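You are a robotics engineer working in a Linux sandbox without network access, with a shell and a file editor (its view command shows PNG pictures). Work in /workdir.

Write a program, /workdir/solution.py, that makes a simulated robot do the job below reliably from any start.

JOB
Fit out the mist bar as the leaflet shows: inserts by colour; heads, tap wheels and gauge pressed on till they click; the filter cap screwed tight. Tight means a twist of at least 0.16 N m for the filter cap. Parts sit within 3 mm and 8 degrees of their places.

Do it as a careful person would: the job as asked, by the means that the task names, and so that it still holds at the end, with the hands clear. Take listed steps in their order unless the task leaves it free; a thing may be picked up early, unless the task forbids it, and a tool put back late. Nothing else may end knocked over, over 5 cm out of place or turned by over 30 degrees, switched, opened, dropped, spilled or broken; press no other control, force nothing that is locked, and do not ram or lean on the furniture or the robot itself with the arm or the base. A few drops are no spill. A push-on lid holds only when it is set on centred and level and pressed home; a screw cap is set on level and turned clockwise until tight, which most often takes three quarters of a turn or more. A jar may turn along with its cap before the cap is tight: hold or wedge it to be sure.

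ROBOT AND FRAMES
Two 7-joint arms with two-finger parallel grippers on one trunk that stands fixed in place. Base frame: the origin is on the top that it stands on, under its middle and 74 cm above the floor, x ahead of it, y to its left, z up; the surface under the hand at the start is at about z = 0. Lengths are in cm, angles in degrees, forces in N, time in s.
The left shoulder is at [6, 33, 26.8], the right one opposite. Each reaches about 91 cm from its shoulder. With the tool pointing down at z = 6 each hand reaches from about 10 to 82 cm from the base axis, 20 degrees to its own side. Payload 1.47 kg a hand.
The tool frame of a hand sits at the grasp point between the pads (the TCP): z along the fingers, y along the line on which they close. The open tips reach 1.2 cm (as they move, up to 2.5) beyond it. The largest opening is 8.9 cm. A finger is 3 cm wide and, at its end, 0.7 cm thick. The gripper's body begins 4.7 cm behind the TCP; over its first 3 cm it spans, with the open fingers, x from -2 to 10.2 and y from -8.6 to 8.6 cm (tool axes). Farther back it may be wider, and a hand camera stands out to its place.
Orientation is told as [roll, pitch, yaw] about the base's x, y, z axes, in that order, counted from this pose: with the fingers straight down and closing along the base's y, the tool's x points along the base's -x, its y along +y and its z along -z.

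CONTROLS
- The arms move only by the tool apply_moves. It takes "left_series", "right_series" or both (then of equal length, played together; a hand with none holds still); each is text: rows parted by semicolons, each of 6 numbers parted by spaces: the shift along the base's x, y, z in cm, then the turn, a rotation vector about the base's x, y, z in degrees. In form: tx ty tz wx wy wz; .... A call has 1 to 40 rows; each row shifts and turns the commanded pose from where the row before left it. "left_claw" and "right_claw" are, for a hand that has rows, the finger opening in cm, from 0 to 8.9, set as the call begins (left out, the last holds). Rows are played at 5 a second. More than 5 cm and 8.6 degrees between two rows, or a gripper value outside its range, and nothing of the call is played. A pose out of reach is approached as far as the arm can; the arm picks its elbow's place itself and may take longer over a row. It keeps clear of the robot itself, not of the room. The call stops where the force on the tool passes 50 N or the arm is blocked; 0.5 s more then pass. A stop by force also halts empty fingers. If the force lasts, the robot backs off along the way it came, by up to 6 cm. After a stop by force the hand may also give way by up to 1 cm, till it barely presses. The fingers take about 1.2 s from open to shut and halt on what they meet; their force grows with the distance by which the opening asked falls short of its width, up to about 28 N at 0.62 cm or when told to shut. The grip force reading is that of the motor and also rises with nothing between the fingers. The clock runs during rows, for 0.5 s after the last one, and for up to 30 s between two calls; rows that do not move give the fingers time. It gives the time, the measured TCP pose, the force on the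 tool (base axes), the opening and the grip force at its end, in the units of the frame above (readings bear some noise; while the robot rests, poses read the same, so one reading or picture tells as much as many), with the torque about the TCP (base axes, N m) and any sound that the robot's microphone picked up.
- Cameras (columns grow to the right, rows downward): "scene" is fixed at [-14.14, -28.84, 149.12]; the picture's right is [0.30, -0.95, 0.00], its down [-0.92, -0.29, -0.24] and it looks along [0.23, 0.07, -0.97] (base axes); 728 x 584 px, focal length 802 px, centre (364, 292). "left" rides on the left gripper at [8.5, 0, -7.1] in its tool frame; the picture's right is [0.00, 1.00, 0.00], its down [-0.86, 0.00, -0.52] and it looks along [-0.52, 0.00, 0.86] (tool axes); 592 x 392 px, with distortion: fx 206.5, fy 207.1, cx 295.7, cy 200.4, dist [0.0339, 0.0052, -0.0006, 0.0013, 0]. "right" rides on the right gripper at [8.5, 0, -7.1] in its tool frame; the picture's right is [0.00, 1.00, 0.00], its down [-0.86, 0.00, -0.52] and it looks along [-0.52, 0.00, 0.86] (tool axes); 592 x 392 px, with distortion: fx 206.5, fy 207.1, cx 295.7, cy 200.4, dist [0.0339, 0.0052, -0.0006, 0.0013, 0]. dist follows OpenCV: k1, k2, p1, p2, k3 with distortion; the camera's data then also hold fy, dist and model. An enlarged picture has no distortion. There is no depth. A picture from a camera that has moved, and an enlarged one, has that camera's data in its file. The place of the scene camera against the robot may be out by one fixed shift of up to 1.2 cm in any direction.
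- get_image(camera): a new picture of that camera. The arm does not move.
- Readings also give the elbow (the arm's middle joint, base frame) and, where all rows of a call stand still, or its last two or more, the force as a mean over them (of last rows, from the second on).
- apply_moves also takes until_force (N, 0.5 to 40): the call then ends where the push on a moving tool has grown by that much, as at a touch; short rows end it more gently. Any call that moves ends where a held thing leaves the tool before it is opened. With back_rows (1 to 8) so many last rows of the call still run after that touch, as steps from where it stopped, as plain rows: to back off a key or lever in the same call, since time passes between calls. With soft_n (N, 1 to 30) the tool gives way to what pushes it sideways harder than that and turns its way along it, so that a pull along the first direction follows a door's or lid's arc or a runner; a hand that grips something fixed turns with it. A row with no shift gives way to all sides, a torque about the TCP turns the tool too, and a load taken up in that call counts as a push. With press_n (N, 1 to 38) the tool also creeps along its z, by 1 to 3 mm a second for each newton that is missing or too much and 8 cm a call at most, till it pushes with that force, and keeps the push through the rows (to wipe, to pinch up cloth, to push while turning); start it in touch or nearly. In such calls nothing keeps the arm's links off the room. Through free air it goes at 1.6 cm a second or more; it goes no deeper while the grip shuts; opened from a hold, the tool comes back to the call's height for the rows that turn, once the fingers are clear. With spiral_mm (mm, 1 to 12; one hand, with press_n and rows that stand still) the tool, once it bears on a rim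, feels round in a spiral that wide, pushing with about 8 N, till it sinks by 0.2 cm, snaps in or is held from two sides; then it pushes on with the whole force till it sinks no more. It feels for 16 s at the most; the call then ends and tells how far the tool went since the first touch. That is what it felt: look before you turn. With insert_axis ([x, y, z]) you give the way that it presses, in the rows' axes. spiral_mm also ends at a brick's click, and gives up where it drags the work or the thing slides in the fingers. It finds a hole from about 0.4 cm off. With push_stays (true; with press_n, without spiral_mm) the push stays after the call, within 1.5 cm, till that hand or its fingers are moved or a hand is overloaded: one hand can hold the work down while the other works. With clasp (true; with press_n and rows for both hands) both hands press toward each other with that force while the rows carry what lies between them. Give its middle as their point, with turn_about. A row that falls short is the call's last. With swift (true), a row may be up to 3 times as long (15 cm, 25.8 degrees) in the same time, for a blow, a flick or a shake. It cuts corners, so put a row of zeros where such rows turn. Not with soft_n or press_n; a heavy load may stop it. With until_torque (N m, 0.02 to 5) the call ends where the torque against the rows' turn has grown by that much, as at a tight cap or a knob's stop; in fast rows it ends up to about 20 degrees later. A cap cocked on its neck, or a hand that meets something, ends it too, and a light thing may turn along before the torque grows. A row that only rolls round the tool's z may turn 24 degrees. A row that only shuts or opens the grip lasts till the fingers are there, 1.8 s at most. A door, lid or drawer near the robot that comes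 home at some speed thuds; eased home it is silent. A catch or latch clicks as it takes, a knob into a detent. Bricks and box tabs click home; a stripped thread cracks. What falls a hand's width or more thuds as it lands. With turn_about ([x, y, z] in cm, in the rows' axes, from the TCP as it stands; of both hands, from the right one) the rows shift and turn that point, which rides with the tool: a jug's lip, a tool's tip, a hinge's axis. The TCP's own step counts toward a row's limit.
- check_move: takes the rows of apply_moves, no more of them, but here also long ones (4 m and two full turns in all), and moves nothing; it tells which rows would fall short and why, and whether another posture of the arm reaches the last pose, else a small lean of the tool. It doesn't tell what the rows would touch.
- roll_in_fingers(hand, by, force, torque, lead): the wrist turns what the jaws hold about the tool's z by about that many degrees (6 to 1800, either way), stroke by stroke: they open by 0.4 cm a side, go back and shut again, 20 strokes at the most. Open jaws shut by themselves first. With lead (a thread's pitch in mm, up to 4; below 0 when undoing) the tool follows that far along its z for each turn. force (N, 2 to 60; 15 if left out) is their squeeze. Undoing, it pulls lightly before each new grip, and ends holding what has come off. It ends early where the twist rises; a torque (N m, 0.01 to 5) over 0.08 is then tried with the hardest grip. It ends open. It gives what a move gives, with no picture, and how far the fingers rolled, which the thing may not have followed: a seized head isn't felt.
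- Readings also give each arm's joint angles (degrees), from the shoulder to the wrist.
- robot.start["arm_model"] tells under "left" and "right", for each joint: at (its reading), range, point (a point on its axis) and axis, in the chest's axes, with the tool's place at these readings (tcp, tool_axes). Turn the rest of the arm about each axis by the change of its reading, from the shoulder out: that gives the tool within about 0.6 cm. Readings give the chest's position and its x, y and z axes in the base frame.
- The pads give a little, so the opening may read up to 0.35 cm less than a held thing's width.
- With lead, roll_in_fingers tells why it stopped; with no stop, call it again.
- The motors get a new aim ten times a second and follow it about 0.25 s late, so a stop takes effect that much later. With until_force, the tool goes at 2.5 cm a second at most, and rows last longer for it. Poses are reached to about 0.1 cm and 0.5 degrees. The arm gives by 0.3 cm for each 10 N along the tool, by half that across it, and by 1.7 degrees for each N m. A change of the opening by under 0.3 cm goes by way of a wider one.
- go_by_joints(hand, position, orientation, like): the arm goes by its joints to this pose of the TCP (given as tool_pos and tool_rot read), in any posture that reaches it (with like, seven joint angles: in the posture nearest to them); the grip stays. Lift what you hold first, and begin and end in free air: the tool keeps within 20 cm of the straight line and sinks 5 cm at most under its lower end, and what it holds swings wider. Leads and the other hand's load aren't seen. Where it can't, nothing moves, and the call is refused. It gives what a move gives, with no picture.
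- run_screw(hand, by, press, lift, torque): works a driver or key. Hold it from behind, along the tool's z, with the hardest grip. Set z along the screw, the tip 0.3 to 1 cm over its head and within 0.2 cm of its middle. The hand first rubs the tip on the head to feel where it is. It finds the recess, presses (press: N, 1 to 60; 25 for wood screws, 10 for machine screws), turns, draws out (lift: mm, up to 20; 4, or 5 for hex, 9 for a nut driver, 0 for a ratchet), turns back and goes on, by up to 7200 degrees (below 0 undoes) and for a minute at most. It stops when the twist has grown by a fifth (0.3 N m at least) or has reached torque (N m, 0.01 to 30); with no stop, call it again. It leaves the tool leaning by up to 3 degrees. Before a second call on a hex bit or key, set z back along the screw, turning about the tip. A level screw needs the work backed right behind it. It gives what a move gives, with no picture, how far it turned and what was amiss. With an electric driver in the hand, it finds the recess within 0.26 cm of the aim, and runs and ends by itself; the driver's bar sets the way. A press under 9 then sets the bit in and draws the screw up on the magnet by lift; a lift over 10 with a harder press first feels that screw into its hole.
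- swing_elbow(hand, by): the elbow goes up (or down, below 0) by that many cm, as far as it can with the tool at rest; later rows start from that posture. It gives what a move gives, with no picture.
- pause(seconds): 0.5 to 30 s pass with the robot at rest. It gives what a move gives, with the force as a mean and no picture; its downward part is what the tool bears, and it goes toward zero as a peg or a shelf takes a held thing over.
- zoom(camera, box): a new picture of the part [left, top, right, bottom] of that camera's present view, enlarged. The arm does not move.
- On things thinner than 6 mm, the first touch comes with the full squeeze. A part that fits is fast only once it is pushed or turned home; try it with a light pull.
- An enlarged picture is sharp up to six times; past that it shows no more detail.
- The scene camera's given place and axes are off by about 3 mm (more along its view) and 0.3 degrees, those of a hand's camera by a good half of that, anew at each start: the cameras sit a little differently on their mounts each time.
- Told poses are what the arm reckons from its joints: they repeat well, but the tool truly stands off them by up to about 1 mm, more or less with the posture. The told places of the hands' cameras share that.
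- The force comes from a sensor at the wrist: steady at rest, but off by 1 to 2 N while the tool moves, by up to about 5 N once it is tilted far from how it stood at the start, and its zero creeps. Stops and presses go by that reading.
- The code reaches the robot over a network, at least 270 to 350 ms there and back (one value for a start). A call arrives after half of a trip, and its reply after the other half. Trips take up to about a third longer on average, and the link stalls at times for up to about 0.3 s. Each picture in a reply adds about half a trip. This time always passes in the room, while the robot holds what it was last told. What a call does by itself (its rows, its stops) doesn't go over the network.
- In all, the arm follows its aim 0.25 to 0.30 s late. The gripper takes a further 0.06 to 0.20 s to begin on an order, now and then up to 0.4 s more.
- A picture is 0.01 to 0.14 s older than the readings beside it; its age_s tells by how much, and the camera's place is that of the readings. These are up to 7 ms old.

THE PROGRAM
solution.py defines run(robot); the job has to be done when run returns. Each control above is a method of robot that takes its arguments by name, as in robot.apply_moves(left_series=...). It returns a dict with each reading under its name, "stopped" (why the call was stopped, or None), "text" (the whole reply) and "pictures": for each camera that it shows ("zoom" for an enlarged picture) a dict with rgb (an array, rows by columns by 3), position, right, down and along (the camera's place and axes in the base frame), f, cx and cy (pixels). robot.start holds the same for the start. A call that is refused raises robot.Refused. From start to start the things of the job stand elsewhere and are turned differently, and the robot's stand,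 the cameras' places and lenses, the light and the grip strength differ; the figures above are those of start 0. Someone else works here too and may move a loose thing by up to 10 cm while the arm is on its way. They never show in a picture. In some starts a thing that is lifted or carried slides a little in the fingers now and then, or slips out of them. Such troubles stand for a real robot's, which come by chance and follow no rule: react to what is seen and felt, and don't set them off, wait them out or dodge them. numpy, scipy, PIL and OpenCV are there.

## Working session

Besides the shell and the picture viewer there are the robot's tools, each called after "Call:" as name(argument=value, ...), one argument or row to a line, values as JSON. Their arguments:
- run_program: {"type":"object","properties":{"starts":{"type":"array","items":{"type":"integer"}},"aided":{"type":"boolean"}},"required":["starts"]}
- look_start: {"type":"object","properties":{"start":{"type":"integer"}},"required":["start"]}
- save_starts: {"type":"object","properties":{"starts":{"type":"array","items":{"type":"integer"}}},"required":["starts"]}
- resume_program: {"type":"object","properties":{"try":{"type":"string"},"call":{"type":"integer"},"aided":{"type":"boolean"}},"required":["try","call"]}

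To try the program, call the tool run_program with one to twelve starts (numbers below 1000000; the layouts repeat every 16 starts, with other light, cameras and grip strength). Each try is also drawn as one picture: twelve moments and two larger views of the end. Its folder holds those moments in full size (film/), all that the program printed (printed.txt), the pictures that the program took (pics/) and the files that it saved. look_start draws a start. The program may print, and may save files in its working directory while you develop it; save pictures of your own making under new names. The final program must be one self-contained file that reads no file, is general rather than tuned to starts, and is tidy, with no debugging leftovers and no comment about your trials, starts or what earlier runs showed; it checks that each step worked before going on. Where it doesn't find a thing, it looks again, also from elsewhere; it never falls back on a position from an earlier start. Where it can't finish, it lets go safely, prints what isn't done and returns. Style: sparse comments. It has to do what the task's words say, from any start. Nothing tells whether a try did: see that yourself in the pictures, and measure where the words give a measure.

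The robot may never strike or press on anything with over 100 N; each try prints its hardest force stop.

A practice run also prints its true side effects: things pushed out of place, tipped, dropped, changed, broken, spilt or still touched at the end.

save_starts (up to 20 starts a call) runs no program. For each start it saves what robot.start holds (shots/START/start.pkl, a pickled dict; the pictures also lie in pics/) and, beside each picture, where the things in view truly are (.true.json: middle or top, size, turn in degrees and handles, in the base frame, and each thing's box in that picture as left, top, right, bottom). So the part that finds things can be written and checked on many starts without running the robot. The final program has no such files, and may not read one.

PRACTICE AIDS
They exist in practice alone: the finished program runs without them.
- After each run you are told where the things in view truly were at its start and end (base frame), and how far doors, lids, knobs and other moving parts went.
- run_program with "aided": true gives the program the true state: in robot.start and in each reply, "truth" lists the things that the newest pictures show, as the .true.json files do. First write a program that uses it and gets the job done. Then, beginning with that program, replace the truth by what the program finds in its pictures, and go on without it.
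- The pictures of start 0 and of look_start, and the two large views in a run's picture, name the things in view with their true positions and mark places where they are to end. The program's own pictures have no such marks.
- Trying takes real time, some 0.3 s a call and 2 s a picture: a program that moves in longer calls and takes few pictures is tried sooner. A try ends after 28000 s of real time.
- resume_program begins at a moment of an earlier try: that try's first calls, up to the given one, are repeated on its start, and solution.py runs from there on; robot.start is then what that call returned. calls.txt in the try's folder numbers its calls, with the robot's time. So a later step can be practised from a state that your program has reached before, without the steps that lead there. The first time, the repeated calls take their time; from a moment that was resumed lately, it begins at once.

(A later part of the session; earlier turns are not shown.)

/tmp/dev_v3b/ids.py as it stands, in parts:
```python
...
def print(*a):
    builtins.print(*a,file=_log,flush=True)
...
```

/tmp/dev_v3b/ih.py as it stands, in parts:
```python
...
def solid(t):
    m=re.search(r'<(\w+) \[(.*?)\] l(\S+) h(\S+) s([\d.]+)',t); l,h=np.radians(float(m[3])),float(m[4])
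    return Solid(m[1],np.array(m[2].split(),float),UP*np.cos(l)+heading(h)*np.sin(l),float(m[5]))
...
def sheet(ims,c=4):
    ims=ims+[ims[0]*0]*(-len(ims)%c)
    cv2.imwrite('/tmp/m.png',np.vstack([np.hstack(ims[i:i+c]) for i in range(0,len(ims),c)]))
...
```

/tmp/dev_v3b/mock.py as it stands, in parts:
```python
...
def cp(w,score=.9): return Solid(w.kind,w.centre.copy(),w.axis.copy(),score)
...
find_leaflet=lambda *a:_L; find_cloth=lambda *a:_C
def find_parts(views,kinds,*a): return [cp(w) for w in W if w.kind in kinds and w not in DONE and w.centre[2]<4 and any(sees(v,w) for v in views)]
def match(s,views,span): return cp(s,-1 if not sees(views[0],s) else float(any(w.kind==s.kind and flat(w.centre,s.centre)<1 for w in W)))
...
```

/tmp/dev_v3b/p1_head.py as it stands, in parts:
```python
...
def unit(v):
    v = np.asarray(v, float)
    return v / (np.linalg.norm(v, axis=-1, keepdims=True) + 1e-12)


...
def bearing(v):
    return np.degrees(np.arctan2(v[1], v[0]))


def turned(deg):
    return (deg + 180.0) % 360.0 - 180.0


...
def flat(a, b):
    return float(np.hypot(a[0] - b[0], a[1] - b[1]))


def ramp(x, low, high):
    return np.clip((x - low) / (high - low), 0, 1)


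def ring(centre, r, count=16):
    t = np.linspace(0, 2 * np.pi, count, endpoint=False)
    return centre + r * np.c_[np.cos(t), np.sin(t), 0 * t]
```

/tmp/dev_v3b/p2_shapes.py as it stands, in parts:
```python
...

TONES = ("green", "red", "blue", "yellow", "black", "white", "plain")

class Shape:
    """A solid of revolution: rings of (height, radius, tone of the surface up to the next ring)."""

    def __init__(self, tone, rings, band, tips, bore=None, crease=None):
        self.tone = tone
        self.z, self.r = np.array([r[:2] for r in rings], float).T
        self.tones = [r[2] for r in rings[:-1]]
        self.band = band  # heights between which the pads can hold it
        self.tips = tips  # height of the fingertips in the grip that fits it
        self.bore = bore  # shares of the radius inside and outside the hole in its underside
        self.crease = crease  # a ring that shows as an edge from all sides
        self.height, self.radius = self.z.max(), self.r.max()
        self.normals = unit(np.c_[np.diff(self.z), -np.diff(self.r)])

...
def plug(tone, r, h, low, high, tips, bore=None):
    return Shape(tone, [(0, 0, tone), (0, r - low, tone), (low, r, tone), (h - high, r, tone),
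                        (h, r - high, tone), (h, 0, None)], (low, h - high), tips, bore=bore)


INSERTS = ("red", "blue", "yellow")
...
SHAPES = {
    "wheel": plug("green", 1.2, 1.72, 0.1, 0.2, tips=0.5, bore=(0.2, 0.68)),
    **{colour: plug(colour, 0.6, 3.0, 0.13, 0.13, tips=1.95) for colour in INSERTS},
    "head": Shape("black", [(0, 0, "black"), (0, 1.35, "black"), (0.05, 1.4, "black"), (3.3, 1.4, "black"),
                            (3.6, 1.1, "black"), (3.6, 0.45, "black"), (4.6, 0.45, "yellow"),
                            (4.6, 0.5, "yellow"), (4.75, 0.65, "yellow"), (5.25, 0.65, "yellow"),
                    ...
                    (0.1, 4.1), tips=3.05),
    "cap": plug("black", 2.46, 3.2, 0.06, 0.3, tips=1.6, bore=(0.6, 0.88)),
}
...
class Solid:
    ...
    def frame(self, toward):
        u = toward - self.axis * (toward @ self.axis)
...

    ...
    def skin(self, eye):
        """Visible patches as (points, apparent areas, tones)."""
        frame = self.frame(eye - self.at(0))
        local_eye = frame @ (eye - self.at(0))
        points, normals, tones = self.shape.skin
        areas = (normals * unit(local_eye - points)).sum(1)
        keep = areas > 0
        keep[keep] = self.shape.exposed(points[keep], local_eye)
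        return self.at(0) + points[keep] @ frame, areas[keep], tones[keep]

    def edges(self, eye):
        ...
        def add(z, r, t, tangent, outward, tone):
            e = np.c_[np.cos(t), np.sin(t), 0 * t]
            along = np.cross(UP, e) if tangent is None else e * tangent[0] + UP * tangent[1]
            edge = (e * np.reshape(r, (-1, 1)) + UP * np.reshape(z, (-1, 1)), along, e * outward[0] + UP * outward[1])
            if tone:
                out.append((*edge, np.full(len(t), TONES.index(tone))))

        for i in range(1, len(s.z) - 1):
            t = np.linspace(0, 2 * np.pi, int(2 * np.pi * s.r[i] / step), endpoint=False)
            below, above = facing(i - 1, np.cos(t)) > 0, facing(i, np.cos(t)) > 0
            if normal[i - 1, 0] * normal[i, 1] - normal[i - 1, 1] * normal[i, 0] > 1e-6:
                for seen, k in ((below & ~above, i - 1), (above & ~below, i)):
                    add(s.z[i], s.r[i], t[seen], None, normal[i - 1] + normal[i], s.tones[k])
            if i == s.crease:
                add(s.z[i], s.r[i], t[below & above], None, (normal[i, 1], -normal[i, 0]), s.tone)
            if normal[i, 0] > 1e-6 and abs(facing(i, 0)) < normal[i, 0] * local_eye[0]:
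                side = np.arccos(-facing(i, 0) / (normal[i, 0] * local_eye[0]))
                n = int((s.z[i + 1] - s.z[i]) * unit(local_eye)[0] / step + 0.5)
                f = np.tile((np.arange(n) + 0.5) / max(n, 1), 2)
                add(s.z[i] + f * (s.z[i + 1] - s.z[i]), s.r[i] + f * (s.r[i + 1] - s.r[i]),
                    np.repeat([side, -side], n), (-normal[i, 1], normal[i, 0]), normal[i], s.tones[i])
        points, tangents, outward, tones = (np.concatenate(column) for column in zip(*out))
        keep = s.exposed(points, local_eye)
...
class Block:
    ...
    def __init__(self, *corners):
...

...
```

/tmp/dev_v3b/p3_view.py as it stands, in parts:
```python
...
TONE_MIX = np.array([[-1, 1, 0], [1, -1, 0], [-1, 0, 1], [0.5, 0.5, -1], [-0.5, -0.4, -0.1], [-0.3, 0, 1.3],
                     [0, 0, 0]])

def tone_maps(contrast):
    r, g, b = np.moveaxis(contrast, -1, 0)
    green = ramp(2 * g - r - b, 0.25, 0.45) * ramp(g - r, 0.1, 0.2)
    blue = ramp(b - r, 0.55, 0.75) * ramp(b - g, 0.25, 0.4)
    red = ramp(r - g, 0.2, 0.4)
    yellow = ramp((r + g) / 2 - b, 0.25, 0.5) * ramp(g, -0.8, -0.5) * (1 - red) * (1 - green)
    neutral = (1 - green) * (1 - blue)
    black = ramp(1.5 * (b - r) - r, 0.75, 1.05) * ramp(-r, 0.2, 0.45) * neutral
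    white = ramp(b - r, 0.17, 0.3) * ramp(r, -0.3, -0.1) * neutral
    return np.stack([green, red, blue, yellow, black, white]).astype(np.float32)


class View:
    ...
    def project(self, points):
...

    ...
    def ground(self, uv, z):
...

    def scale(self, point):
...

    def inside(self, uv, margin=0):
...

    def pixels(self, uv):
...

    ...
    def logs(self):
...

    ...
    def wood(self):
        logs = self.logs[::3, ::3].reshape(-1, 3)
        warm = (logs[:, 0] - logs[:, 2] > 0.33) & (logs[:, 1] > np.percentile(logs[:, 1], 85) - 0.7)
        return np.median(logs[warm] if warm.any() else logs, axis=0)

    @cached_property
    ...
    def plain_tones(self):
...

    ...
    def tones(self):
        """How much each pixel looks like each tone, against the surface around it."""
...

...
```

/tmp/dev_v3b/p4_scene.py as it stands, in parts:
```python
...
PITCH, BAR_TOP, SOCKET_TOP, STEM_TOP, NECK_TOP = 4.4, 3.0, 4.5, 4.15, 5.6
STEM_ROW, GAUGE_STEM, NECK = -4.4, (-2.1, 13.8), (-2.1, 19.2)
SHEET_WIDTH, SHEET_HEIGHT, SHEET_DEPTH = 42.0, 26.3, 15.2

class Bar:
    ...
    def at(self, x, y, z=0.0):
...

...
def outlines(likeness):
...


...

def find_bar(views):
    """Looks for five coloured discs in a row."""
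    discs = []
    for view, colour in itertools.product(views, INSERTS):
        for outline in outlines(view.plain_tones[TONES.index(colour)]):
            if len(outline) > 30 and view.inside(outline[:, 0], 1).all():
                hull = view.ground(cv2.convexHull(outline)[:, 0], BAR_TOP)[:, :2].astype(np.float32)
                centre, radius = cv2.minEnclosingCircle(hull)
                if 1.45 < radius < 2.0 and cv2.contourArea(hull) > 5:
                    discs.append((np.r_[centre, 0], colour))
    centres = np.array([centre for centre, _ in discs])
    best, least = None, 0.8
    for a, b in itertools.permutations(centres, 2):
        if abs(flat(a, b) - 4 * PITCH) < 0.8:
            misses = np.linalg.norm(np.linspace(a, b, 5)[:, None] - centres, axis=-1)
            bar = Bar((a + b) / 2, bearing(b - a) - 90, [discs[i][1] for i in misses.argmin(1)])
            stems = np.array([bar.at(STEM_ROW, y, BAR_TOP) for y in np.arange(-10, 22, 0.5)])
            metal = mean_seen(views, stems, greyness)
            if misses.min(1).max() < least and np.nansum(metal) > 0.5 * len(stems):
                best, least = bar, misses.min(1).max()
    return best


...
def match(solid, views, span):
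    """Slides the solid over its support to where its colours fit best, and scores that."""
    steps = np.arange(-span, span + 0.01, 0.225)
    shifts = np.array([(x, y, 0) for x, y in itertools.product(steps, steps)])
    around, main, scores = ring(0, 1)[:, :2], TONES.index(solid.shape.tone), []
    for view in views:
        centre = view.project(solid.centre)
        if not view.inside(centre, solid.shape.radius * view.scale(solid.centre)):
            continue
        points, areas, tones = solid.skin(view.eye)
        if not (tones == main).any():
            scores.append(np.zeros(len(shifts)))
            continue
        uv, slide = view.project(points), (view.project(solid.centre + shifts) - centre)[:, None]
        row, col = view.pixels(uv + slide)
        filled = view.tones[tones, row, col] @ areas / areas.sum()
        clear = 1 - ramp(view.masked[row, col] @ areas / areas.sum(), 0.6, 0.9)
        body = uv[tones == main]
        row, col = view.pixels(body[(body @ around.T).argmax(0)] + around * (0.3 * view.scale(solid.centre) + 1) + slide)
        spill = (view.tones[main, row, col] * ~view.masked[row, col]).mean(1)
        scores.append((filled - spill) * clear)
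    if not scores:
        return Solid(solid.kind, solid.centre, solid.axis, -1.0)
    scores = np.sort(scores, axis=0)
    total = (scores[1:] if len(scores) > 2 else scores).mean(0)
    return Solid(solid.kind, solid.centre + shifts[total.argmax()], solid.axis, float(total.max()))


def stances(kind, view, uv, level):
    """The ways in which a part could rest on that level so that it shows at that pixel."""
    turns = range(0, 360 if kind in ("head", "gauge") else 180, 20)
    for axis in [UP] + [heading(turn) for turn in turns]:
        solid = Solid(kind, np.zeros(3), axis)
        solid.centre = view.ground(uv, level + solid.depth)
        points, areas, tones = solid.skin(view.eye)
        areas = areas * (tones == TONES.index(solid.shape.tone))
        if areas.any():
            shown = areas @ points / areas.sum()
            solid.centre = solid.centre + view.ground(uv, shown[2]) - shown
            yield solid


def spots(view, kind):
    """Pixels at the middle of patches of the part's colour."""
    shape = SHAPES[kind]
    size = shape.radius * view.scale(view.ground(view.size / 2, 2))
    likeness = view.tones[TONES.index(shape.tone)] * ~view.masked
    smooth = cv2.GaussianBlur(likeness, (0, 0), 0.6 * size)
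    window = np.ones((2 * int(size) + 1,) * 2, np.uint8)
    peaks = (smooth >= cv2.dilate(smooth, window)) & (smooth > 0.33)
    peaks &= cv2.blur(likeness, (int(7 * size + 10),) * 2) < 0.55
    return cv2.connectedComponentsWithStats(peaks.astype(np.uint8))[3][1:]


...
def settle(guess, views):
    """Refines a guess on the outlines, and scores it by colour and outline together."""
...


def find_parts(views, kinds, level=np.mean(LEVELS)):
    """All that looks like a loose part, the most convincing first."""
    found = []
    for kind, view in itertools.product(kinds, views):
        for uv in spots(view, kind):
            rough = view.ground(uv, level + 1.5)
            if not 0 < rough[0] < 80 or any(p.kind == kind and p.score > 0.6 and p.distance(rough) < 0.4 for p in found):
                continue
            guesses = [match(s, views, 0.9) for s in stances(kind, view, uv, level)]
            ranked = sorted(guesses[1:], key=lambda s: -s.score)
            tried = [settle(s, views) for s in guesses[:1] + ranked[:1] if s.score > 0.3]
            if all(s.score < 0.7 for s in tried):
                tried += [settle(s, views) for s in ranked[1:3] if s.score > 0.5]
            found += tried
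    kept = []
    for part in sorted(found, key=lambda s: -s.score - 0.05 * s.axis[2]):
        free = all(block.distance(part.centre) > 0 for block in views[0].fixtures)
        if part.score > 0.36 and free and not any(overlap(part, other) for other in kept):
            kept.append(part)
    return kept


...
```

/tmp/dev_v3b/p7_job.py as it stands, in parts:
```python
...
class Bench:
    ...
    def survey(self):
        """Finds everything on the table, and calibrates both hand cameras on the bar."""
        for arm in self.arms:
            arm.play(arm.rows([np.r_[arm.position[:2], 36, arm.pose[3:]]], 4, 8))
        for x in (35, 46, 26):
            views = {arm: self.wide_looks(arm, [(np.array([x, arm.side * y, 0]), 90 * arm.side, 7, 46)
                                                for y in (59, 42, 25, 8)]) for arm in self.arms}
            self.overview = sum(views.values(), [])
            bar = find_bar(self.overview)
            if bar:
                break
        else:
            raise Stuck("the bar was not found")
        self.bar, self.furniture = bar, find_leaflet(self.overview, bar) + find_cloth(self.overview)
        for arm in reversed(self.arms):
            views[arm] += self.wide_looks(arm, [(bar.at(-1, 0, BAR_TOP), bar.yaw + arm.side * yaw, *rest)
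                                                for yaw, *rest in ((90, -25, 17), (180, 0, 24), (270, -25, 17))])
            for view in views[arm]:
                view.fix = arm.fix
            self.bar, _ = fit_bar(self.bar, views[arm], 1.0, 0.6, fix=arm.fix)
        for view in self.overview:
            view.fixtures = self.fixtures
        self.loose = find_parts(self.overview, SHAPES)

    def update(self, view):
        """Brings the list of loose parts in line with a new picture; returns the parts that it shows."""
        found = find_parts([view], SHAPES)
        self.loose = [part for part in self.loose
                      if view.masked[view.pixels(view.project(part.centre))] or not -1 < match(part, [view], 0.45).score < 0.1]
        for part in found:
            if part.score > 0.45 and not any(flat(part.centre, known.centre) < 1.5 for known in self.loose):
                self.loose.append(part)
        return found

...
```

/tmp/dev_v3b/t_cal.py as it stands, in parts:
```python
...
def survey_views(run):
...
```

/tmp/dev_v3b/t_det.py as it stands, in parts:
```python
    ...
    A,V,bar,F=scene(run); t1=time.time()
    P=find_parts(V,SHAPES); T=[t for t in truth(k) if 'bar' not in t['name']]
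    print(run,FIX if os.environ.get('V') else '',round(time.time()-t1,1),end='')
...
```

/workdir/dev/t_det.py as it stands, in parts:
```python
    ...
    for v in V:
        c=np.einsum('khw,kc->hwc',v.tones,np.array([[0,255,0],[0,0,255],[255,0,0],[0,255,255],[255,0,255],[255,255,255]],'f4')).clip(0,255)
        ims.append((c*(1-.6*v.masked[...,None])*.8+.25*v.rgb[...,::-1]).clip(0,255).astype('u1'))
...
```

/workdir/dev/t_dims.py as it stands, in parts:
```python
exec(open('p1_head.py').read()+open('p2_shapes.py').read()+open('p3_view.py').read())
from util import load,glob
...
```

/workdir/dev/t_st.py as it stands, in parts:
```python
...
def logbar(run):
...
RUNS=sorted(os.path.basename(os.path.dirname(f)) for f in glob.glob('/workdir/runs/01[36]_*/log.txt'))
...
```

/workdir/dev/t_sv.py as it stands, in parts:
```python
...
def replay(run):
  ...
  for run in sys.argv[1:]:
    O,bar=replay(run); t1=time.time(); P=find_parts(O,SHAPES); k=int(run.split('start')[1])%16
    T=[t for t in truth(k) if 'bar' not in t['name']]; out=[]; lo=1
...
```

```bash
cd /workdir/dev; python3 - <<'E'
import re
def sub(f,a,b,n=1):
    s=open(f).read(); assert s.count(a)>=1,(f,a); assert n!=1 or s.count(a)==1,(f,a,s.count(a)); open(f,'w').write(s.replace(a,b))
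open('ed.py','w').write('''def sub(f,a,b,n=1):
    s=open(f).read(); assert s.count(a)>=1,(f,a); assert n!=1 or s.count(a)==1,(f,a,s.count(a)); open(f,'w').write(s.replace(a,b))
def cut(f,a,b,new):
    s=open(f).read(); i=s.index(a); j=s.index(b,i+1) if b else len(s); assert s.count(a)==1,(f,a); open(f,'w').write(s[:i]+new+s[j:])
''')
sub('p3_view.py','''        warm = (logs[:, 0] - logs[:, 2] > 0.33) & (logs[:, 1] > np.percentile(logs[:, 1], 85) - 0.7)
        return np.median(logs[warm] if warm.any() else logs, axis=0)
''','''        lit = logs[logs[:, 1] > np.percentile(logs[:, 1], 85) - 0.7]
        warmth = lit[:, 0] - lit[:, 2]
        miss = np.abs(warmth - np.percentile(warmth * (warmth < 0.9), 85))
        return np.median(lit[miss < miss.min() + 0.15], axis=0)
''')
sub('p3_view.py','''    black = ramp(1.5 * (b - r) - r, 0.75, 1.05) * ramp(-r, 0.2, 0.45) * neutral
''','''    black = np.maximum(ramp(1.5 * (b - r) - r, 0.75, 1.05) * ramp(-r, 0.2, 0.45),
                       ramp(b - r, 0.25, 0.35) * ramp(-r, 0.0, 0.2)) * neutral
''')
sub('p4_scene.py','''def find_bar(views):''','''def paint(view, colour):
    """Where the picture has the hue of that colour's discs, which glare can make very pale."""
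    r, g, b = np.moveaxis(view.logs - view.wood - STEEL, -1, 0)
    hue = np.degrees(np.arctan2(g - b, r - g))
    return (np.hypot(g - b, r - g) > 0.13) & (np.abs(turned(hue - HUES[colour])) < 18)


def find_bar(views):''')
sub('p4_scene.py','outlines(view.plain_tones[TONES.index(colour)])','outlines(paint(view, colour))')
sub('p4_scene.py','SHEET_WIDTH, SHEET_HEIGHT','''STEEL, HUES = np.array([-0.23, 0, 0.25]), {"red": -3, "yellow": 80, "blue": 243}  # against wood, against steel
SHEET_WIDTH, SHEET_HEIGHT''')
E
cat > t_disc.py <<'E'
from t_st import *
for run in RUNS:
    V=survey_views(run); bar=logbar(run); o=[]; O=V['L'][:4]+V['R'][:4]; st=[]
    for name,fn in (('old',lambda v,c:v.plain_tones[TONES.index(c)]),('new',paint)):
        good=np.zeros(5,int); false=0; err=0
        for view in O:
            for colour in INSERTS:
                for outline in outlines(fn(view,colour)):
                    if len(outline) > 30 and view.inside(outline[:, 0], 1).all():
                        hull = view.ground(cv2.convexHull(outline)[:, 0], BAR_TOP)[:, :2].astype(np.float32)
                        centre, radius = cv2.minEnclosingCircle(hull)
                        if 1.45 < radius < 2.0 and cv2.contourArea(hull) > 5:
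                            d=[flat(centre,bar.at(0,(k-2)*PITCH)) for k in range(5)]
                            if min(d)<.8: good[np.argmin(d)]+=1; err=max(err,min(d))
                            else: false+=1
        o.append(f"{name} {good} f{false} e{err:.2f}")
    for v in (V['L'][3],V['R'][3]):
        uv=v.project(np.array([bar.at(-2.8,y,3) for y in np.arange(-10,11,.5)])); uv=uv[v.inside(uv)]
        s=np.median(v.logs[v.pixels(uv)],0)-v.wood; st.append((s-s[1]).round(2)[[0,2]])
    b=find_bar(O); print(run[4:],*o,*st,b and (round(flat(b.origin,bar.origin),2),''.join(c[0] for c in b.colours)))
E
python3 t_disc.py
```

```text
start0 old [2 2 1 1 1] f0 e0.25 new [2 2 2 1 1] f2 e0.28 [-0.18  0.29] [-0.18  0.29] (0.21, 'rbybr')
start1 old [2 1 1 2 1] f2 e0.39 new [1 1 2 1 2] f9 e0.11 [-0.19  0.29] [-0.19  0.29] (0.09, 'rbybr')
start2 old [1 2 1 1 1] f2 e0.48 new [1 2 2 1 1] f7 e0.50 [-0.21  0.3 ] [-0.19  0.3 ] (0.22, 'rbybr')
start3 old [1 2 1 2 1] f1 e0.56 new [1 2 2 1 1] f7 e0.52 [-0.2   0.28] [-0.19  0.29] (0.17, 'rbybr')
start4 old [1 1 1 2 1] f1 e0.27 new [1 1 2 1 2] f8 e0.31 [-0.18  0.28] [-0.2   0.29] (0.23, 'rbybr')
start6 old [2 2 1 1 1] f2 e0.22 new [2 2 2 1 1] f4 e0.22 [-0.19  0.3 ] [-0.19  0.3 ] (0.15, 'rbybr')
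start11 old [2 2 1 1 1] f1 e0.41 new [2 2 2 1 2] f10 e0.42 [-0.2   0.28] [-0.2   0.28] (0.32, 'rbybr')
start13 old [2 2 1 1 2] f1 e0.42 new [2 2 2 1 2] f7 e0.45 [-0.19  0.29] [-0.19  0.29] (0.12, 'rbybr')
start15 old [2 2 1 1 1] f2 e0.44 new [2 1 2 1 1] f8 e0.45 [-0.19  0.29] [-0.18  0.3 ] (0.41, 'rbybr')
start17 old [1 1 1 2 1] f2 e0.20 new [1 1 2 1 2] f7 e0.24 [-0.18  0.28] [-0.2   0.29] (0.18, 'rbybr')
start21 old [2 2 1 1 2] f1 e0.42 new [2 2 2 1 2] f6 e0.41 [-0.19  0.28] [-0.18  0.3 ] (0.08, 'rbybr')
start22 old [2 2 1 1 1] f2 e0.22 new [2 2 2 1 1] f4 e0.21 [-0.18  0.29] [-0.18  0.29] (0.12, 'rbybr')
start23 old [1 2 1 2 1] f1 e0.26 new [1 2 2 2 1] f7 e0.27 [-0.2   0.29] [-0.19  0.3 ] (0.1, 'rbybr')
start24 old [2 1 2 2 1] f1 e0.37 new [2 1 2 2 2] f4 e0.39 [-0.2   0.29] [-0.2   0.28] (0.32, 'rbybr')
start26 old [2 2 1 2 2] f1 e0.38 new [2 2 1 2 2] f7 e0.38 [-0.19  0.29] [-0.18  0.29] (0.08, 'rbybr')
start28 old [2 2 1 1 1] f1 e0.34 new [2 2 2 1 2] f6 e0.36 [-0.2   0.28] [-0.19  0.29] (0.19, 'rbybr')
start30 old [2 2 1 1 2] f1 e0.19 new [2 2 1 1 2] f8 e0.20 [-0.19  0.29] [-0.18  0.29] (0.09, 'rbybr')
start9 old [2 1 2 2 2] f3 e0.43 new [2 1 2 2 2] f5 e0.42 [-0.2   0.28] [-0.18  0.29] (0.41, 'rbybr')
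```

```bash
cd /workdir/dev; sed -i 's/np.array(\[-0.23, 0, 0.25\])/np.array([-0.19, 0, 0.29])/' p4_scene.py; sed -i 's/else: false+=1/else: false+=1; name=="new" and os.environ.get("V") and print(colour[0],np.round(centre).astype(int),end=" ")/' t_disc.py; V=1 python3 t_disc.py | sed -E 's/old .* new/new/; s/\[-0.*\] //' | cut -c1-220
```

```text
y [13  3] y [ 48 -47] y [ 41 -41] y [25 -9] y [13  3] start0 new [2 2 2 1 1] f5 e0.27 (0.22, 'rbybr')
y [19 50] r [38 33] y [19 49] y [48 44] y [18 27] y [18 26] y [28 25] y [27 19] start1 new [2 1 2 2 2] f8 e0.37 (0.1, 'rbybr')
y [30 58] y [18 47] y [30 57] y [18 46] r [43 22] y [23 26] y [23 26] start2 new [1 2 2 1 1] f7 e0.48 (0.22, 'rbybr')
y [33 41] y [19 27] y [56 26] y [31 15] y [19 26] y [56 26] y [31 14] start3 new [1 2 2 2 1] f7 e0.56 (0.16, 'rbybr')
y [39 70] y [25 64] y [ 9 59] r [40 33] y [25 63] y [ 9 59] y [54 42] y [54 42] start4 new [1 1 2 2 2] f8 e0.30 (0.26, 'rbybr')
y [38 38] y [28 14] y [ 41 -35] r [40  5] start6 new [2 2 2 1 1] f4 e0.23 (0.14, 'rbybr')
y [19 37] y [18 31] y [37 31] r [40 24] y [19 37] y [18 31] y [48 19] y [18 30] y [48 18] start11 new [2 2 2 1 2] f9 e0.41 (0.32, 'rbybr')
y [19 41] y [51 38] y [29 38] y [19 36] y [19 40] y [51 38] y [19 35] y [18 20] y [18 19] start13 new [2 2 1 1 2] f9 e0.42 (0.11, 'rbybr')
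y [20 32] y [33 37] y [20 31] y [20 30] y [22  0] r [36  3] y [22 -1] y [25  5] start15 new [2 2 2 1 1] f8 e0.44 (0.42, 'rbybr')
y [19 50] r [38 32] y [19 49] y [49 43] r [38 34] y [18 27] y [18 26] y [28 25] y [28 19] start17 new [1 1 2 2 2] f9 e0.20 (0.18, 'rbybr')
y [33 41] y [18 17] y [19 12] r [40  5] y [18 17] y [19 11] y [24 -3] y [24 -4] start21 new [2 2 2 1 2] f8 e0.42 (0.09, 'rbybr')
y [38 37] r [39  3] y [27 13] start22 new [2 2 2 1 1] f3 e0.23 (0.13, 'rbybr')
y [22 46] y [38 52] y [22 45] y [14 41] r [44 18] y [14 40] y [19 19] y [28 18] y [19 18] y [28 17] start23 new [1 2 2 2 1] f10 e0.24 (0.1, 'rbybr')
y [38 48] y [19 43] y [47 41] r [42 14] y [19 42] r [42 14] y [30  7] start24 new [2 1 2 2 2] f7 e0.39 (0.32, 'rbybr')
y [38 36] y [39 36] y [31 25] y [47 23] y [47 23] y [20  4] y [ 21 -35] y [20  4] start26 new [2 2 1 2 2] f8 e0.38 (0.09, 'rbybr')
y [27 54] y [27 40] y [32 38] y [19 33] y [19 32] r [38 24] y [28 22] y [ 60 -48] start28 new [2 2 2 1 2] f8 e0.34 (0.19, 'rbybr')
y [17 31] y [17 31] y [27 23] y [57 22] y [17 30] y [57 21] start30 new [2 2 1 1 2] f6 e0.21 (0.11, 'rbybr')
y [31 48] r [42 14] y [31 48] y [21 18] y [21 17] y [28 -4] r [ 14 -65] y [ 47 -58] start9 new [2 1 2 2 2] f8 e0.43 (0.41, 'rbybr')
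```

```bash
cd /workdir/dev; python3 - <<'E'
from ed import *
sub('p2_shapes.py','''    def __init__(self, tone, rings, band, tips, bore=None, crease=None):
        self.tone = tone
''','''    def __init__(self, marks, rings, band, tips, bore=None, crease=None):
        self.marks = marks  # the tones that give it away, with the radius of their patches
''')
sub('p2_shapes.py','(normal[i, 1], -normal[i, 0]), s.tone)','(normal[i, 1], -normal[i, 0]), s.tones[i])')
sub('p2_shapes.py','return Shape(tone, [(0, 0, tone), (0, r - low, tone), (low, r, tone), (h - high, r, tone),\n                        (h, r - high','return Shape({tone: r}, [(0, 0, tone), (0, r - low, tone), (low, r, tone), (h - high, r, tone),\n                             (h, r - high')
cut('p2_shapes.py','    "head": Shape(','    "cap": plug','''    "head": Shape({"black": 1.4},
                  [(0, 0, "black"), (0, 1.35, "black"), (0.05, 1.4, "black"), (3.3, 1.4, "black"), (3.6, 1.1, "black"),
                   (3.6, 0.45, "black"), (4.6, 0.45, "yellow"), (4.6, 0.5, "yellow"), (4.75, 0.65, "yellow"),
                   (5.25, 0.65, "yellow"), (5.4, 0.5, "yellow"), (5.4, 0, None)], (0.1, 3.3), tips=1.6),
    "gauge": Shape({"white": 1.8, "yellow": 1.0},
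                   [(0, 0, "yellow"), (0, 1.3, "yellow"), (1.4, 1.3, "plain"), (1.4, 1.8, "plain"), (2.55, 1.8, "plain"),
                    (2.7, 1.68, "white"), (2.7, 0, None)], (1.45, 2.55), tips=1.1, crease=5),
    "screen": Shape({"white": 1.2},
                    [(0, 0, "white"), (0, 1.1, "white"), (0.1, 1.2, "white"), (0.3, 1.2, "plain"), (3.9, 1.2, "white"),
                     (4.08, 1.2, "white"), (4.2, 1.08, "white"), (4.2, 0, None)], (0.1, 4.1), tips=3.05),
''')
sub('p4_scene.py','''    around, main, scores = ring(0, 1)[:, :2], TONES.index(solid.shape.tone), []
''','''    around, scores = ring(0, 1)[:, :2], []
''')
sub('p4_scene.py','''        if not (tones == main).any():
''','''        main = max(map(TONES.index, solid.shape.marks), key=lambda tone: areas[tones == tone].sum())
        if not (tones == main).any():
''')
sub('p4_scene.py','''def stances(kind, view, uv, level):
    """The ways in which a part could rest on that level so that it shows at that pixel."""''','''def stances(kind, tone, view, uv, level):
    """The ways in which a part could rest on that level so that it shows that tone at that pixel."""''')
sub('p4_scene.py','areas * (tones == TONES.index(solid.shape.tone))','areas * (tones == TONES.index(tone))')
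sub('p4_scene.py','''def spots(view, kind):
    """Pixels at the middle of patches of the part's colour."""
    shape = SHAPES[kind]
    size = shape.radius * view.scale(view.ground(view.size / 2, 2))
    likeness = view.tones[TONES.index(shape.tone)] * ~view.masked
''','''def spots(view, tone, radius):
    """Pixels at the middle of patches of that tone and about that size."""
    size = radius * view.scale(view.ground(view.size / 2, 2))
    likeness = view.tones[TONES.index(tone)] * ~view.masked
''')
sub('p4_scene.py','''    for kind, view in itertools.product(kinds, views):
        for uv in spots(view, kind):
''','''    marks = [(kind, *mark) for kind, shape in SHAPES.items() for mark in shape.marks.items()]
    for (kind, tone, radius), view in itertools.product(marks, views):
        for uv in spots(view, tone, radius):
''')
sub('p4_scene.py','stances(kind, view, uv, level)]','stances(kind, tone, view, uv, level)]')
sub('p4_scene.py','def find_parts(views, kinds, level','def find_parts(views, level')
sub('p7_job.py','find_parts(self.overview, SHAPES)','find_parts(self.overview)')
sub('p7_job.py','find_parts([view], SHAPES)','find_parts([view])')
sub('t_det.py','find_parts(V,SHAPES)','find_parts(V)')
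sub('t_sv.py','find_parts(O,SHAPES)','find_parts(O)')
sub('mock.py','def find_parts(views,kinds,*a): return [cp(w) for w in W if w.kind in kinds and w','def find_parts(views,*a): return [cp(w) for w in W if w')
E
grep -n '\.tone\b' p*.py; ls -d ../runs/016_* ../runs/013_* | xargs -n1 basename | xargs -P2 -n9 python3 t_sv.py | sort | tee /tmp/sv_after.txt
```

```text
013_start0 10s low 0.61 gauge [18.  13.9  1.4] l1 0.76; extra screen [10.1 26.5  1.9] l90 0.42
013_start1 7s low 0.61 gauge [31.6 50.   2.1] l0 0.77
013_start2 6s low 0.64 gauge [30.8  6.6  1.9] l0 0.81
013_start3 7s low 0.64 gauge [38.4 52.6  1.4] l0 0.81
013_start4 8s low 0.59 gauge [48.5 47.1  2.2] l1 0.71
013_start6 8s low 0.62 gauge [10.8 20.9  1.5] l1 0.79
016_start11 6s low 0.64 extra yellow [14.4 -9.4  0.6] l90 0.38; gauge [42.1 38.7  2.1] l0 0.86
016_start13 7s low 0.66 gauge [25.2 56.2  1.3] l0 0.84
016_start15 8s low 0.58 extra red [ 26.9 -44.4   0.5] l90 0.36; MISSING gauge
016_start17 7s low 0.61 gauge [31.6 50.1  2.1] l1 0.82
016_start21 9s low 0.60 extra red [ 19.2 -49.    0.6] l90 0.39; gauge [38.3 21.3  2.1] l0 0.60
016_start22 8s low 0.60 gauge [10.7 21.   1.4] l1 0.78
016_start23 7s low 0.62 gauge [18.1 30.3  1.3] l1 0.81
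016_start24 7s low 0.56 MISSING gauge
016_start26 8s low 0.52 gauge [31.1 32.   2.1] l0 0.52; extra screen [ 2.7 20.6  1.7] l90 0.61
016_start28 7s low 0.43 extra red [  6.2 -11.8   0.5] l90 0.65; gauge [36.4 59.6  1.5] l0 0.92; screen [65.4 28.6  2.2] l0 0.43
016_start30 8s low 0.69 gauge [18.6  7.9  1.3] l0 0.84
016_start9 8s low 0.67 extra red [  7.7 -22.5   0.6] l90 0.45; gauge [23.2 35.4  2. ] l0 0.86
```

```bash
cd /workdir/dev; cat > t_g2.py <<'E'
from t_sv import *
from ih import tile,sheet
ims=[]
for run,c,up in (('016_start15',[37.6,34.5,1.8],0),('016_start24',[38,24,2.2],1),('016_start26',[31.1,32,2.2],1),('016_start21',[38.3,21.3,2.2],1)):
    O,bar=replay(run); c=np.array(c); Vs=[v for v in O if v.inside(v.project(c),20)]
    for v in Vs:
        for tone,r in SHAPES['gauge'].marks.items():
            for uv in spots(v,tone,r):
                if flat(v.ground(uv,c[2]),c)<3:
                    G=[match(s,O,.9) for s in stances('gauge',tone,v,uv,.45)]; G=G[:1]+sorted(G[1:],key=lambda s:-s.score)[:4]
                    print(run,tone,[f"{g.centre.round(1)} l{g.lean:.0f} h{bearing(g.axis):.0f} {g.score:.2f}>{settle(g,O).score:.2f}" for g in G])
        t=np.einsum('khw,kc->hwc',v.tones,np.array([[0,255,0],[255,0,0],[0,0,255],[255,255,0],[255,0,255],[255,255,255]],'f4')).clip(0,255)
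        u=v.project(c).astype(int); 
        for im in (v.rgb,t): ims.append(cv2.resize(cv2.copyMakeBorder(im[...,::-1].astype('u1'),50,50,50,50,0)[u[1]+10:u[1]+90,u[0]+10:u[0]+90],None,fx=3,fy=3))
sheet(ims,6)
E
python3 t_g2.py
```

```text
016_start15 yellow ['[38.2 33.6  2.2] l90 h0 0.22>0.06', '[37.4 34.2  2.2] l90 h100 0.29>0.19', '[37.9 33.1  2.2] l90 h-60 0.28>0.11', '[37.7 34.4  2.3] l90 h80 0.27>0.19', '[37.9 33.   2.3] l90 h-80 0.26>0.13']
016_start26 white ['[31.1 32.   1.8] l0 h0 0.59>0.50', '[29.1 31.1  2.2] l90 h20 0.16>0.07', '[29.  31.8  2.2] l90 h0 0.16>0.06', '[30.6 31.   2.2] l90 h80 0.15>0.08', '[29.7 29.8  2.3] l90 h60 0.15>0.06']
016_start26 white ['[31.  32.1  1.8] l0 h0 0.59>0.52', '[29.1 32.   2.2] l90 h0 0.15>0.06', '[28.9 31.1  2.2] l90 h20 0.15>0.06', '[30.  33.6  2.2] l90 h-60 0.14>0.06', '[30.6 34.   2.2] l90 h-80 0.13>0.06']
016_start21 white ['[38.5 21.4  1.8] l0 h0 0.65>0.60', '[39.8 22.1  2.2] l90 h-160 0.16>0.06', '[39.6 21.6  2.2] l90 h180 0.11>0.04', '[38.9 20.7  2.2] l90 h140 0.06>0.03', '[39.  20.   2.2] l90 h120 0.06>0.02']
016_start21 white ['[38.4 21.4  1.8] l0 h0 0.70>0.60', '[38.7 23.2  2.3] l90 h-100 0.22>0.08', '[39.1 22.9  2.2] l90 h-120 0.22>0.09', '[38.2 22.8  2.2] l90 h-80 0.21>0.09', '[39.3 22.3  2.2] l90 h-140 0.20>0.08']
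```

View /tmp/m.png

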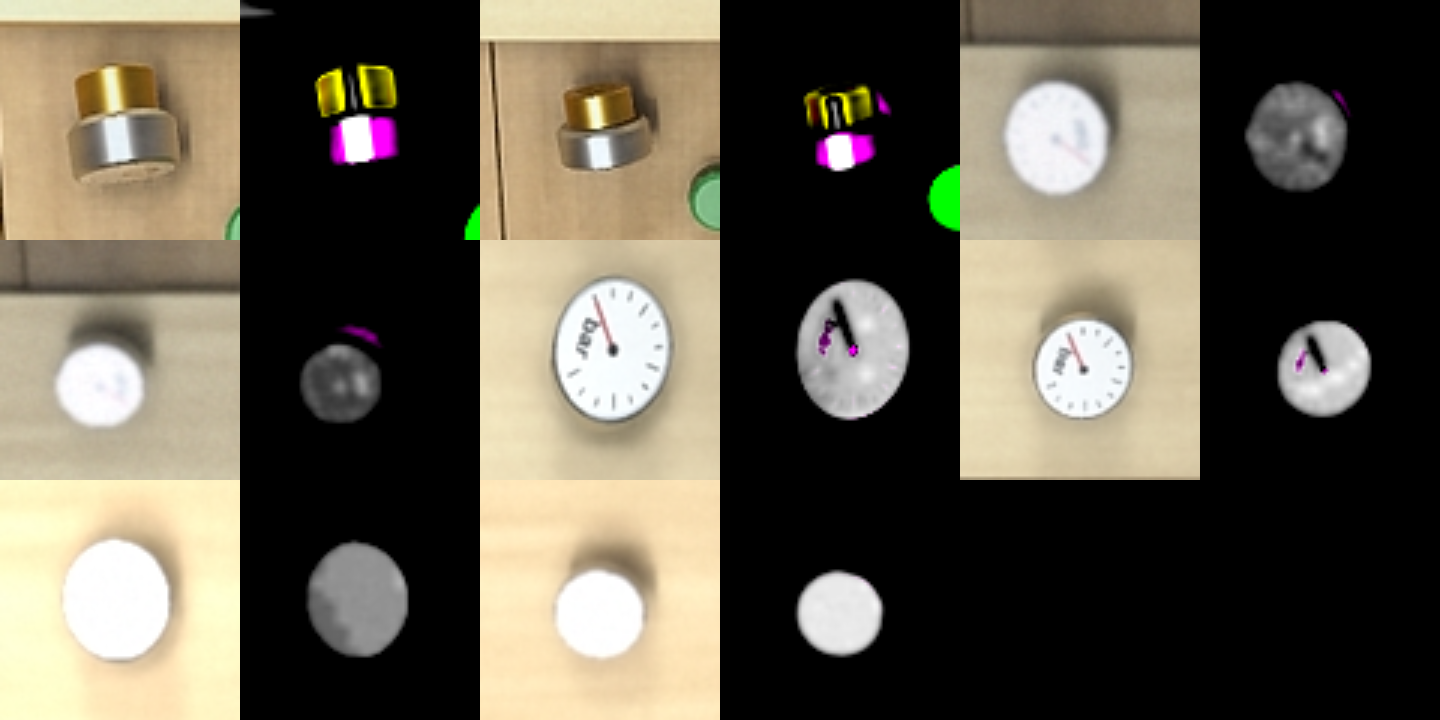

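```bash
cd /workdir/dev; python3 - <<'E'
from ed import *
sub('p2_shapes.py','"black", "white", "plain")','"black", "white", "grey", "plain")')
sub('p2_shapes.py','{"white": 1.8, "yellow": 1.0}','{"white": 1.8, "grey": 1.0}')
sub('p2_shapes.py','(1.4, 1.8, "plain"), (2.55, 1.8, "plain")','(1.4, 1.8, "grey"), (2.55, 1.8, "grey")')
sub('p3_view.py','''                     [0, 0, 0]])''','''                     [-1, 0, 1], [0, 0, 0]])''')
sub('p3_view.py','''    white = ramp(b - r, 0.17, 0.3) * ramp(r, -0.3, -0.1) * neutral
    return np.stack([green, red, blue, yellow, black, white])''','''    white = ramp(b - r + 0.08 * ramp(b, 0.15, 0.25), 0.19, 0.3) * ramp(r, -0.3, -0.1) * neutral
    grey = ramp(b - r, 0.15, 0.27) * neutral
    return np.stack([green, red, blue, yellow, black, white, grey])''')
sub('p4_scene.py','''    around, scores = ring(0, 1)[:, :2], []
''','''    around, marks, scores = ring(0, 1)[:, :2], [TONES.index(tone) for tone in solid.shape.marks], []
''')
sub('p4_scene.py','max(map(TONES.index, solid.shape.marks), key','max(marks, key')
sub('p4_scene.py','body = uv[tones == main]','body = uv[np.isin(tones, marks)]')
E
sed -i 's/v.tones,np.array/v.tones[:6],np.array/' t_g2.py t_det.py; python3 t_g2.py | cut -c1-200;  ls -d ../runs/016_* ../runs/013_* | xargs -n1 basename | xargs -P2 -n9 python3 t_sv.py | sort | tee /tmp/sv_after.txt
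```

```text
016_start15 grey ['[37.1 34.3  1.8] l0 h0 0.15>0.09', '[37.7 34.5  2.3] l90 h100 0.41>0.33', '[38.  34.3  2.3] l90 h80 0.37>0.33', '[37.4 34.1  2.3] l90 h120 0.37>0.23', '[37.8 34.1  2.2] l90 h60 0.36
016_start15 grey ['[38.4 35.5  1.8] l0 h0 0.15>0.06', '[37.7 34.6  2.3] l90 h100 0.39>0.33', '[38.1 34.4  2.3] l90 h80 0.36>0.33', '[37.4 34.1  2.2] l90 h120 0.36>0.22', '[37.7 34.3  2.3] l90 h60 0.33
016_start24 white ['[38.8 24.6  1.8] l0 h0 0.78>0.68', '[39.3 25.3  2.2] l90 h-120 0.35>0.18', '[39.5 25.   2.3] l90 h-140 0.35>0.15', '[39.3 24.9  2.3] l90 h-160 0.30>0.13', '[39.3 23.9  2.2] l90 h12
016_start24 grey ['[39.  24.5  1.8] l0 h0 0.79>0.68', '[38.7 25.3  2.3] l90 h-80 0.36>0.16', '[39.2 25.5  2.3] l90 h-100 0.35>0.16', '[38.7 25.2  2.2] l90 h-60 0.34>0.16', '[39.4 25.1  2.2] l90 h-120 
016_start24 white ['[38.8 24.6  1.8] l0 h0 0.79>0.68', '[39.4 25.3  2.2] l90 h-120 0.36>0.18', '[39.1 25.4  2.2] l90 h-100 0.35>0.16', '[38.7 25.4  2.2] l90 h-80 0.35>0.16', '[39.3 25.   2.2] l90 h-14
016_start24 grey ['[38.8 24.8  1.8] l0 h0 0.78>0.68', '[39.2 25.   2.3] l90 h-120 0.36>0.16', '[39.1 25.7  2.2] l90 h-100 0.36>0.16', '[38.8 25.3  2.3] l90 h-80 0.35>0.16', '[38.5 25.1  2.3] l90 h-60 
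016_start26 white ['[31.  32.   1.8] l0 h0 0.80>0.62', '[30.7 31.4  2.2] l90 h80 0.45>0.24', '[30.5 31.6  2.2] l90 h60 0.45>0.23', '[30.5 31.6  2.3] l90 h40 0.43>0.20', '[31.1 31.6  2.3] l90 h120 0.42
016_start26 grey ['[30.9 32.1  1.8] l0 h0 0.79>0.64', '[30.4 31.5  2.3] l90 h40 0.45>0.21', '[30.9 31.4  2.3] l90 h80 0.44>0.25', '[30.7 31.7  2.3] l90 h60 0.44>0.25', '[31.  31.6  2.3] l90 h100 0.43>
016_start26 white ['[31.1 31.9  1.8] l0 h0 0.81>0.63', '[30.5 32.5  2.2] l90 h-60 0.43>0.22', '[30.1 32.   2.3] l90 h0 0.41>0.20', '[30.4 32.2  2.2] l90 h-40 0.41>0.22', '[31.  32.7  2.2] l90 h-100 0.
016_start26 grey ['[31.  32.   1.8] l0 h0 0.79>0.63', '[30.8 31.6  2.3] l90 h80 0.45>0.23', '[30.2 31.5  2.3] l90 h40 0.44>0.19', '[30.4 32.3  2.2] l90 h-40 0.44>0.22', '[30.8 31.7  2.2] l90 h60 0.44>
016_start21 white ['[38.3 21.2  1.8] l0 h0 0.84>0.71', '[38.8 21.4  2.2] l90 h160 0.42>0.18', '[38.8 21.6  2.3] l90 h-160 0.42>0.15', '[39.  21.   2.3] l90 h140 0.41>0.21', '[38.4 20.7  2.2] l90 h80 0
016_start21 grey ['[38.4 21.3  1.8] l0 h0 0.83>0.71', '[38.6 22.1  2.2] l90 h-100 0.47>0.22', '[38.8 21.9  2.2] l90 h-120 0.47>0.21', '[38.3 22.3  2.2] l90 h-80 0.45>0.22', '[38.7 21.7  2.3] l90 h-140
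016_start21 white ['[38.4 21.4  1.8] l0 h0 0.84>0.71', '[38.7 22.   2.2] l90 h-120 0.47>0.22', '[38.  22.   2.2] l90 h-60 0.47>0.20', '[38.7 22.1  2.3] l90 h-100 0.47>0.21', '[38.2 22.1  2.3] l90 h-80
016_start21 grey ['[38.5 21.5  1.8] l0 h0 0.83>0.71', '[38.6 22.2  2.3] l90 h-100 0.47>0.22', '[38.7 21.9  2.3] l90 h-120 0.46>0.21', '[38.3 22.2  2.2] l90 h-80 0.46>0.21', '[38.8 21.7  2.3] l90 h-140
013_start0 13s low 0.62 gauge [18.  13.9  1.4] l1 0.67; extra screen [10.1 26.5  1.9] l90 0.42; extra screen [50.1 16.1  0.8] l90 0.41; extra screen [49.7 31.6  1. ] l90 0.37
013_start1 7s low 0.61 gauge [31.6 50.   2.1] l0 0.69
013_start2 8s low 0.64 gauge [30.8  6.6  1.9] l0 0.76
013_start3 8s low 0.64 gauge [38.4 52.6  1.4] l0 0.82
013_start4 10s low 0.59 gauge [48.5 47.1  2.2] l1 0.72
013_start6 9s low 0.62 gauge [10.8 20.9  1.4] l1 0.65
016_start11 8s low 0.64 extra yellow [14.4 -9.4  0.6] l90 0.38; gauge [42.1 38.7  2.1] l0 0.79
016_start13 8s low 0.66 gauge [25.2 56.2  1.3] l0 0.76
016_start15 11s low 0.58 extra red [ 26.9 -44.4   0.5] l90 0.36; MISSING gauge; extra screen [48.7 29.3  1. ] l90 0.41
016_start17 8s low 0.61 gauge [31.6 50.1  2.1] l1 0.71
016_start21 11s low 0.63 extra red [ 19.2 -49.    0.6] l90 0.39; gauge [38.3 21.3  2.1] l0 0.71
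016_start22 10s low 0.60 gauge [10.7 21.   1.3] l1 0.65; extra screen [49.2 28.3  1.1] l90 0.37
016_start23 9s low 0.62 gauge [18.  30.3  1.3] l1 0.69
016_start24 7s low 0.56 gauge [38.8 24.5  2.1] l0 0.68
016_start26 8s low 0.57 gauge [31.  32.   1.9] l0 0.62; extra screen [ 2.7 20.6  1.7] l90 0.61
016_start28 7s low 0.44 extra red [  6.2 -11.8   0.5] l90 0.65; gauge [36.4 59.6  1.5] l0 0.89; screen [65.4 28.6  2.2] l0 0.44
016_start30 8s low 0.69 gauge [18.6  7.9  1.2] l0 0.70
016_start9 8s low 0.67 extra red [  7.7 -22.5   0.6] l90 0.45; gauge [23.2 35.4  2. ] l0 0.74
```

```bash
cd /workdir/dev; python3 - <<'E'
from ed import *
sub('p2_shapes.py','{"white": 1.8, "grey": 1.0}','{"white": 1.8, "grey": 1.0, "yellow": 1.0}')
sub('p2_shapes.py','(1.4, 1.3, "plain")','(1.4, 1.3, "grey")')
sub('p2_shapes.py','''        keep = areas > 0
''','''        if "grey" in self.shape.marks:  # polished metal mirrors the table unless it faces up
            areas = areas * ramp(unit(normals) @ frame[:, 2], 0.3, 0.7)
        keep = areas > 0
''')
sub('p2_shapes.py','''            if tone:
''','''            if tone and (tone != "grey" or self.lean > 45):
''')
E
python3 t_g2.py | cut -c1-200 | head -8;  ls -d ../runs/016_* ../runs/013_* | xargs -n1 basename | xargs -P2 -n9 python3 t_sv.py | sort | tee /tmp/sv_after.txt
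```

```text
016_start15 grey ['[38.3 34.9  1.8] l0 h0 0.17>0.07', '[37.7 34.6  2.2] l90 h100 0.48>0.40', '[37.4 34.2  2.3] l90 h120 0.45>0.28', '[37.5 34.6  2.2] l90 h80 0.45>0.40', '[37.7 34.4  2.2] l90 h60 0.41
016_start15 yellow ['[37.9 34.6  2.2] l90 h0 0.12>0.07', '[37.9 34.5  2.2] l90 h100 0.49>0.40', '[37.4 34.5  2.2] l90 h80 0.46>0.40', '[37.6 34.4  2.2] l90 h120 0.45>0.30', '[37.7 34.4  2.3] l90 h60 0
016_start15 grey ['[38.3 35.3  1.8] l0 h0 0.16>0.06', '[37.7 34.6  2.2] l90 h100 0.48>0.40', '[37.6 34.4  2.2] l90 h80 0.45>0.40', '[37.7 34.5  2.2] l90 h120 0.44>0.29', '[37.8 34.5  2.2] l90 h60 0.39
016_start24 white ['[38.8 24.6  1.8] l0 h0 0.85>0.83']
016_start24 grey ['[38.8 24.6  1.8] l0 h0 0.86>0.83', '[38.9 24.8  2.3] l90 h-100 0.35>0.17', '[38.8 24.8  2.3] l90 h-80 0.34>0.16', '[38.8 24.7  2.2] l90 h-120 0.33>0.16', '[39.  24.8  2.2] l90 h-140
016_start24 white ['[38.8 24.6  1.8] l0 h0 0.86>0.83']
016_start24 grey ['[38.9 24.6  1.8] l0 h0 0.86>0.83', '[38.9 24.7  2.3] l90 h-100 0.35>0.17', '[38.7 24.7  2.2] l90 h-80 0.33>0.16', '[39.  24.6  2.2] l90 h-140 0.33>0.16', '[38.8 24.7  2.2] l90 h-120
016_start26 white ['[31.  32.   1.8] l0 h0 0.86>0.78']
013_start0 13s low 0.62 gauge [18.  13.9  1.4] l1 0.93; extra screen [10.1 26.5  1.9] l90 0.42; extra screen [50.1 16.1  0.8] l90 0.41; extra screen [49.7 31.6  1. ] l90 0.37
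013_start1 8s low 0.61 gauge [31.6 50.   2.1] l1 0.81
013_start2 10s low 0.64 gauge [30.7  6.5  2. ] l0 0.96
013_start3 9s low 0.64 gauge [38.4 52.6  1.5] l0 0.99
013_start4 9s low 0.59 gauge [48.5 47.1  2.2] l1 0.91
013_start6 10s low 0.62 gauge [10.8 20.9  1.5] l1 0.94
016_start11 9s low 0.64 extra yellow [14.4 -9.4  0.6] l90 0.38; gauge [42.1 38.6  2.2] l0 0.98
016_start13 13s low 0.66 gauge [25.2 56.2  1.4] l0 0.97
016_start15 11s low 0.40 extra red [ 26.9 -44.4   0.5] l90 0.36; gauge [37.7 34.6  1.8] l90 0.40; extra screen [48.7 29.3  1. ] l90 0.41
016_start17 10s low 0.61 gauge [31.6 50.   2.1] l1 0.84
016_start21 13s low 0.63 extra red [ 19.2 -49.    0.6] l90 0.39; gauge [38.3 21.3  2.3] l0 0.90
016_start22 11s low 0.60 gauge [10.7 21.   1.4] l1 0.95; extra screen [49.2 28.3  1.1] l90 0.37
016_start23 10s low 0.62 gauge [18.1 30.3  1.4] l1 0.91
016_start24 9s low 0.56 gauge [38.8 24.5  2.2] l0 0.83
016_start26 10s low 0.57 gauge [31.  32.   1.8] l0 0.78; extra screen [ 2.7 20.6  1.7] l90 0.61
016_start28 9s low 0.44 extra red [  6.2 -11.8   0.5] l90 0.65; gauge [36.4 59.6  1.5] l0 1.00; screen [65.4 28.6  2.2] l0 0.44
016_start30 10s low 0.69 gauge [18.6  7.9  1.3] l1 0.95
016_start9 10s low 0.67 extra red [  7.7 -22.5   0.6] l90 0.45; gauge [23.2 35.4  2.1] l0 0.93
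```

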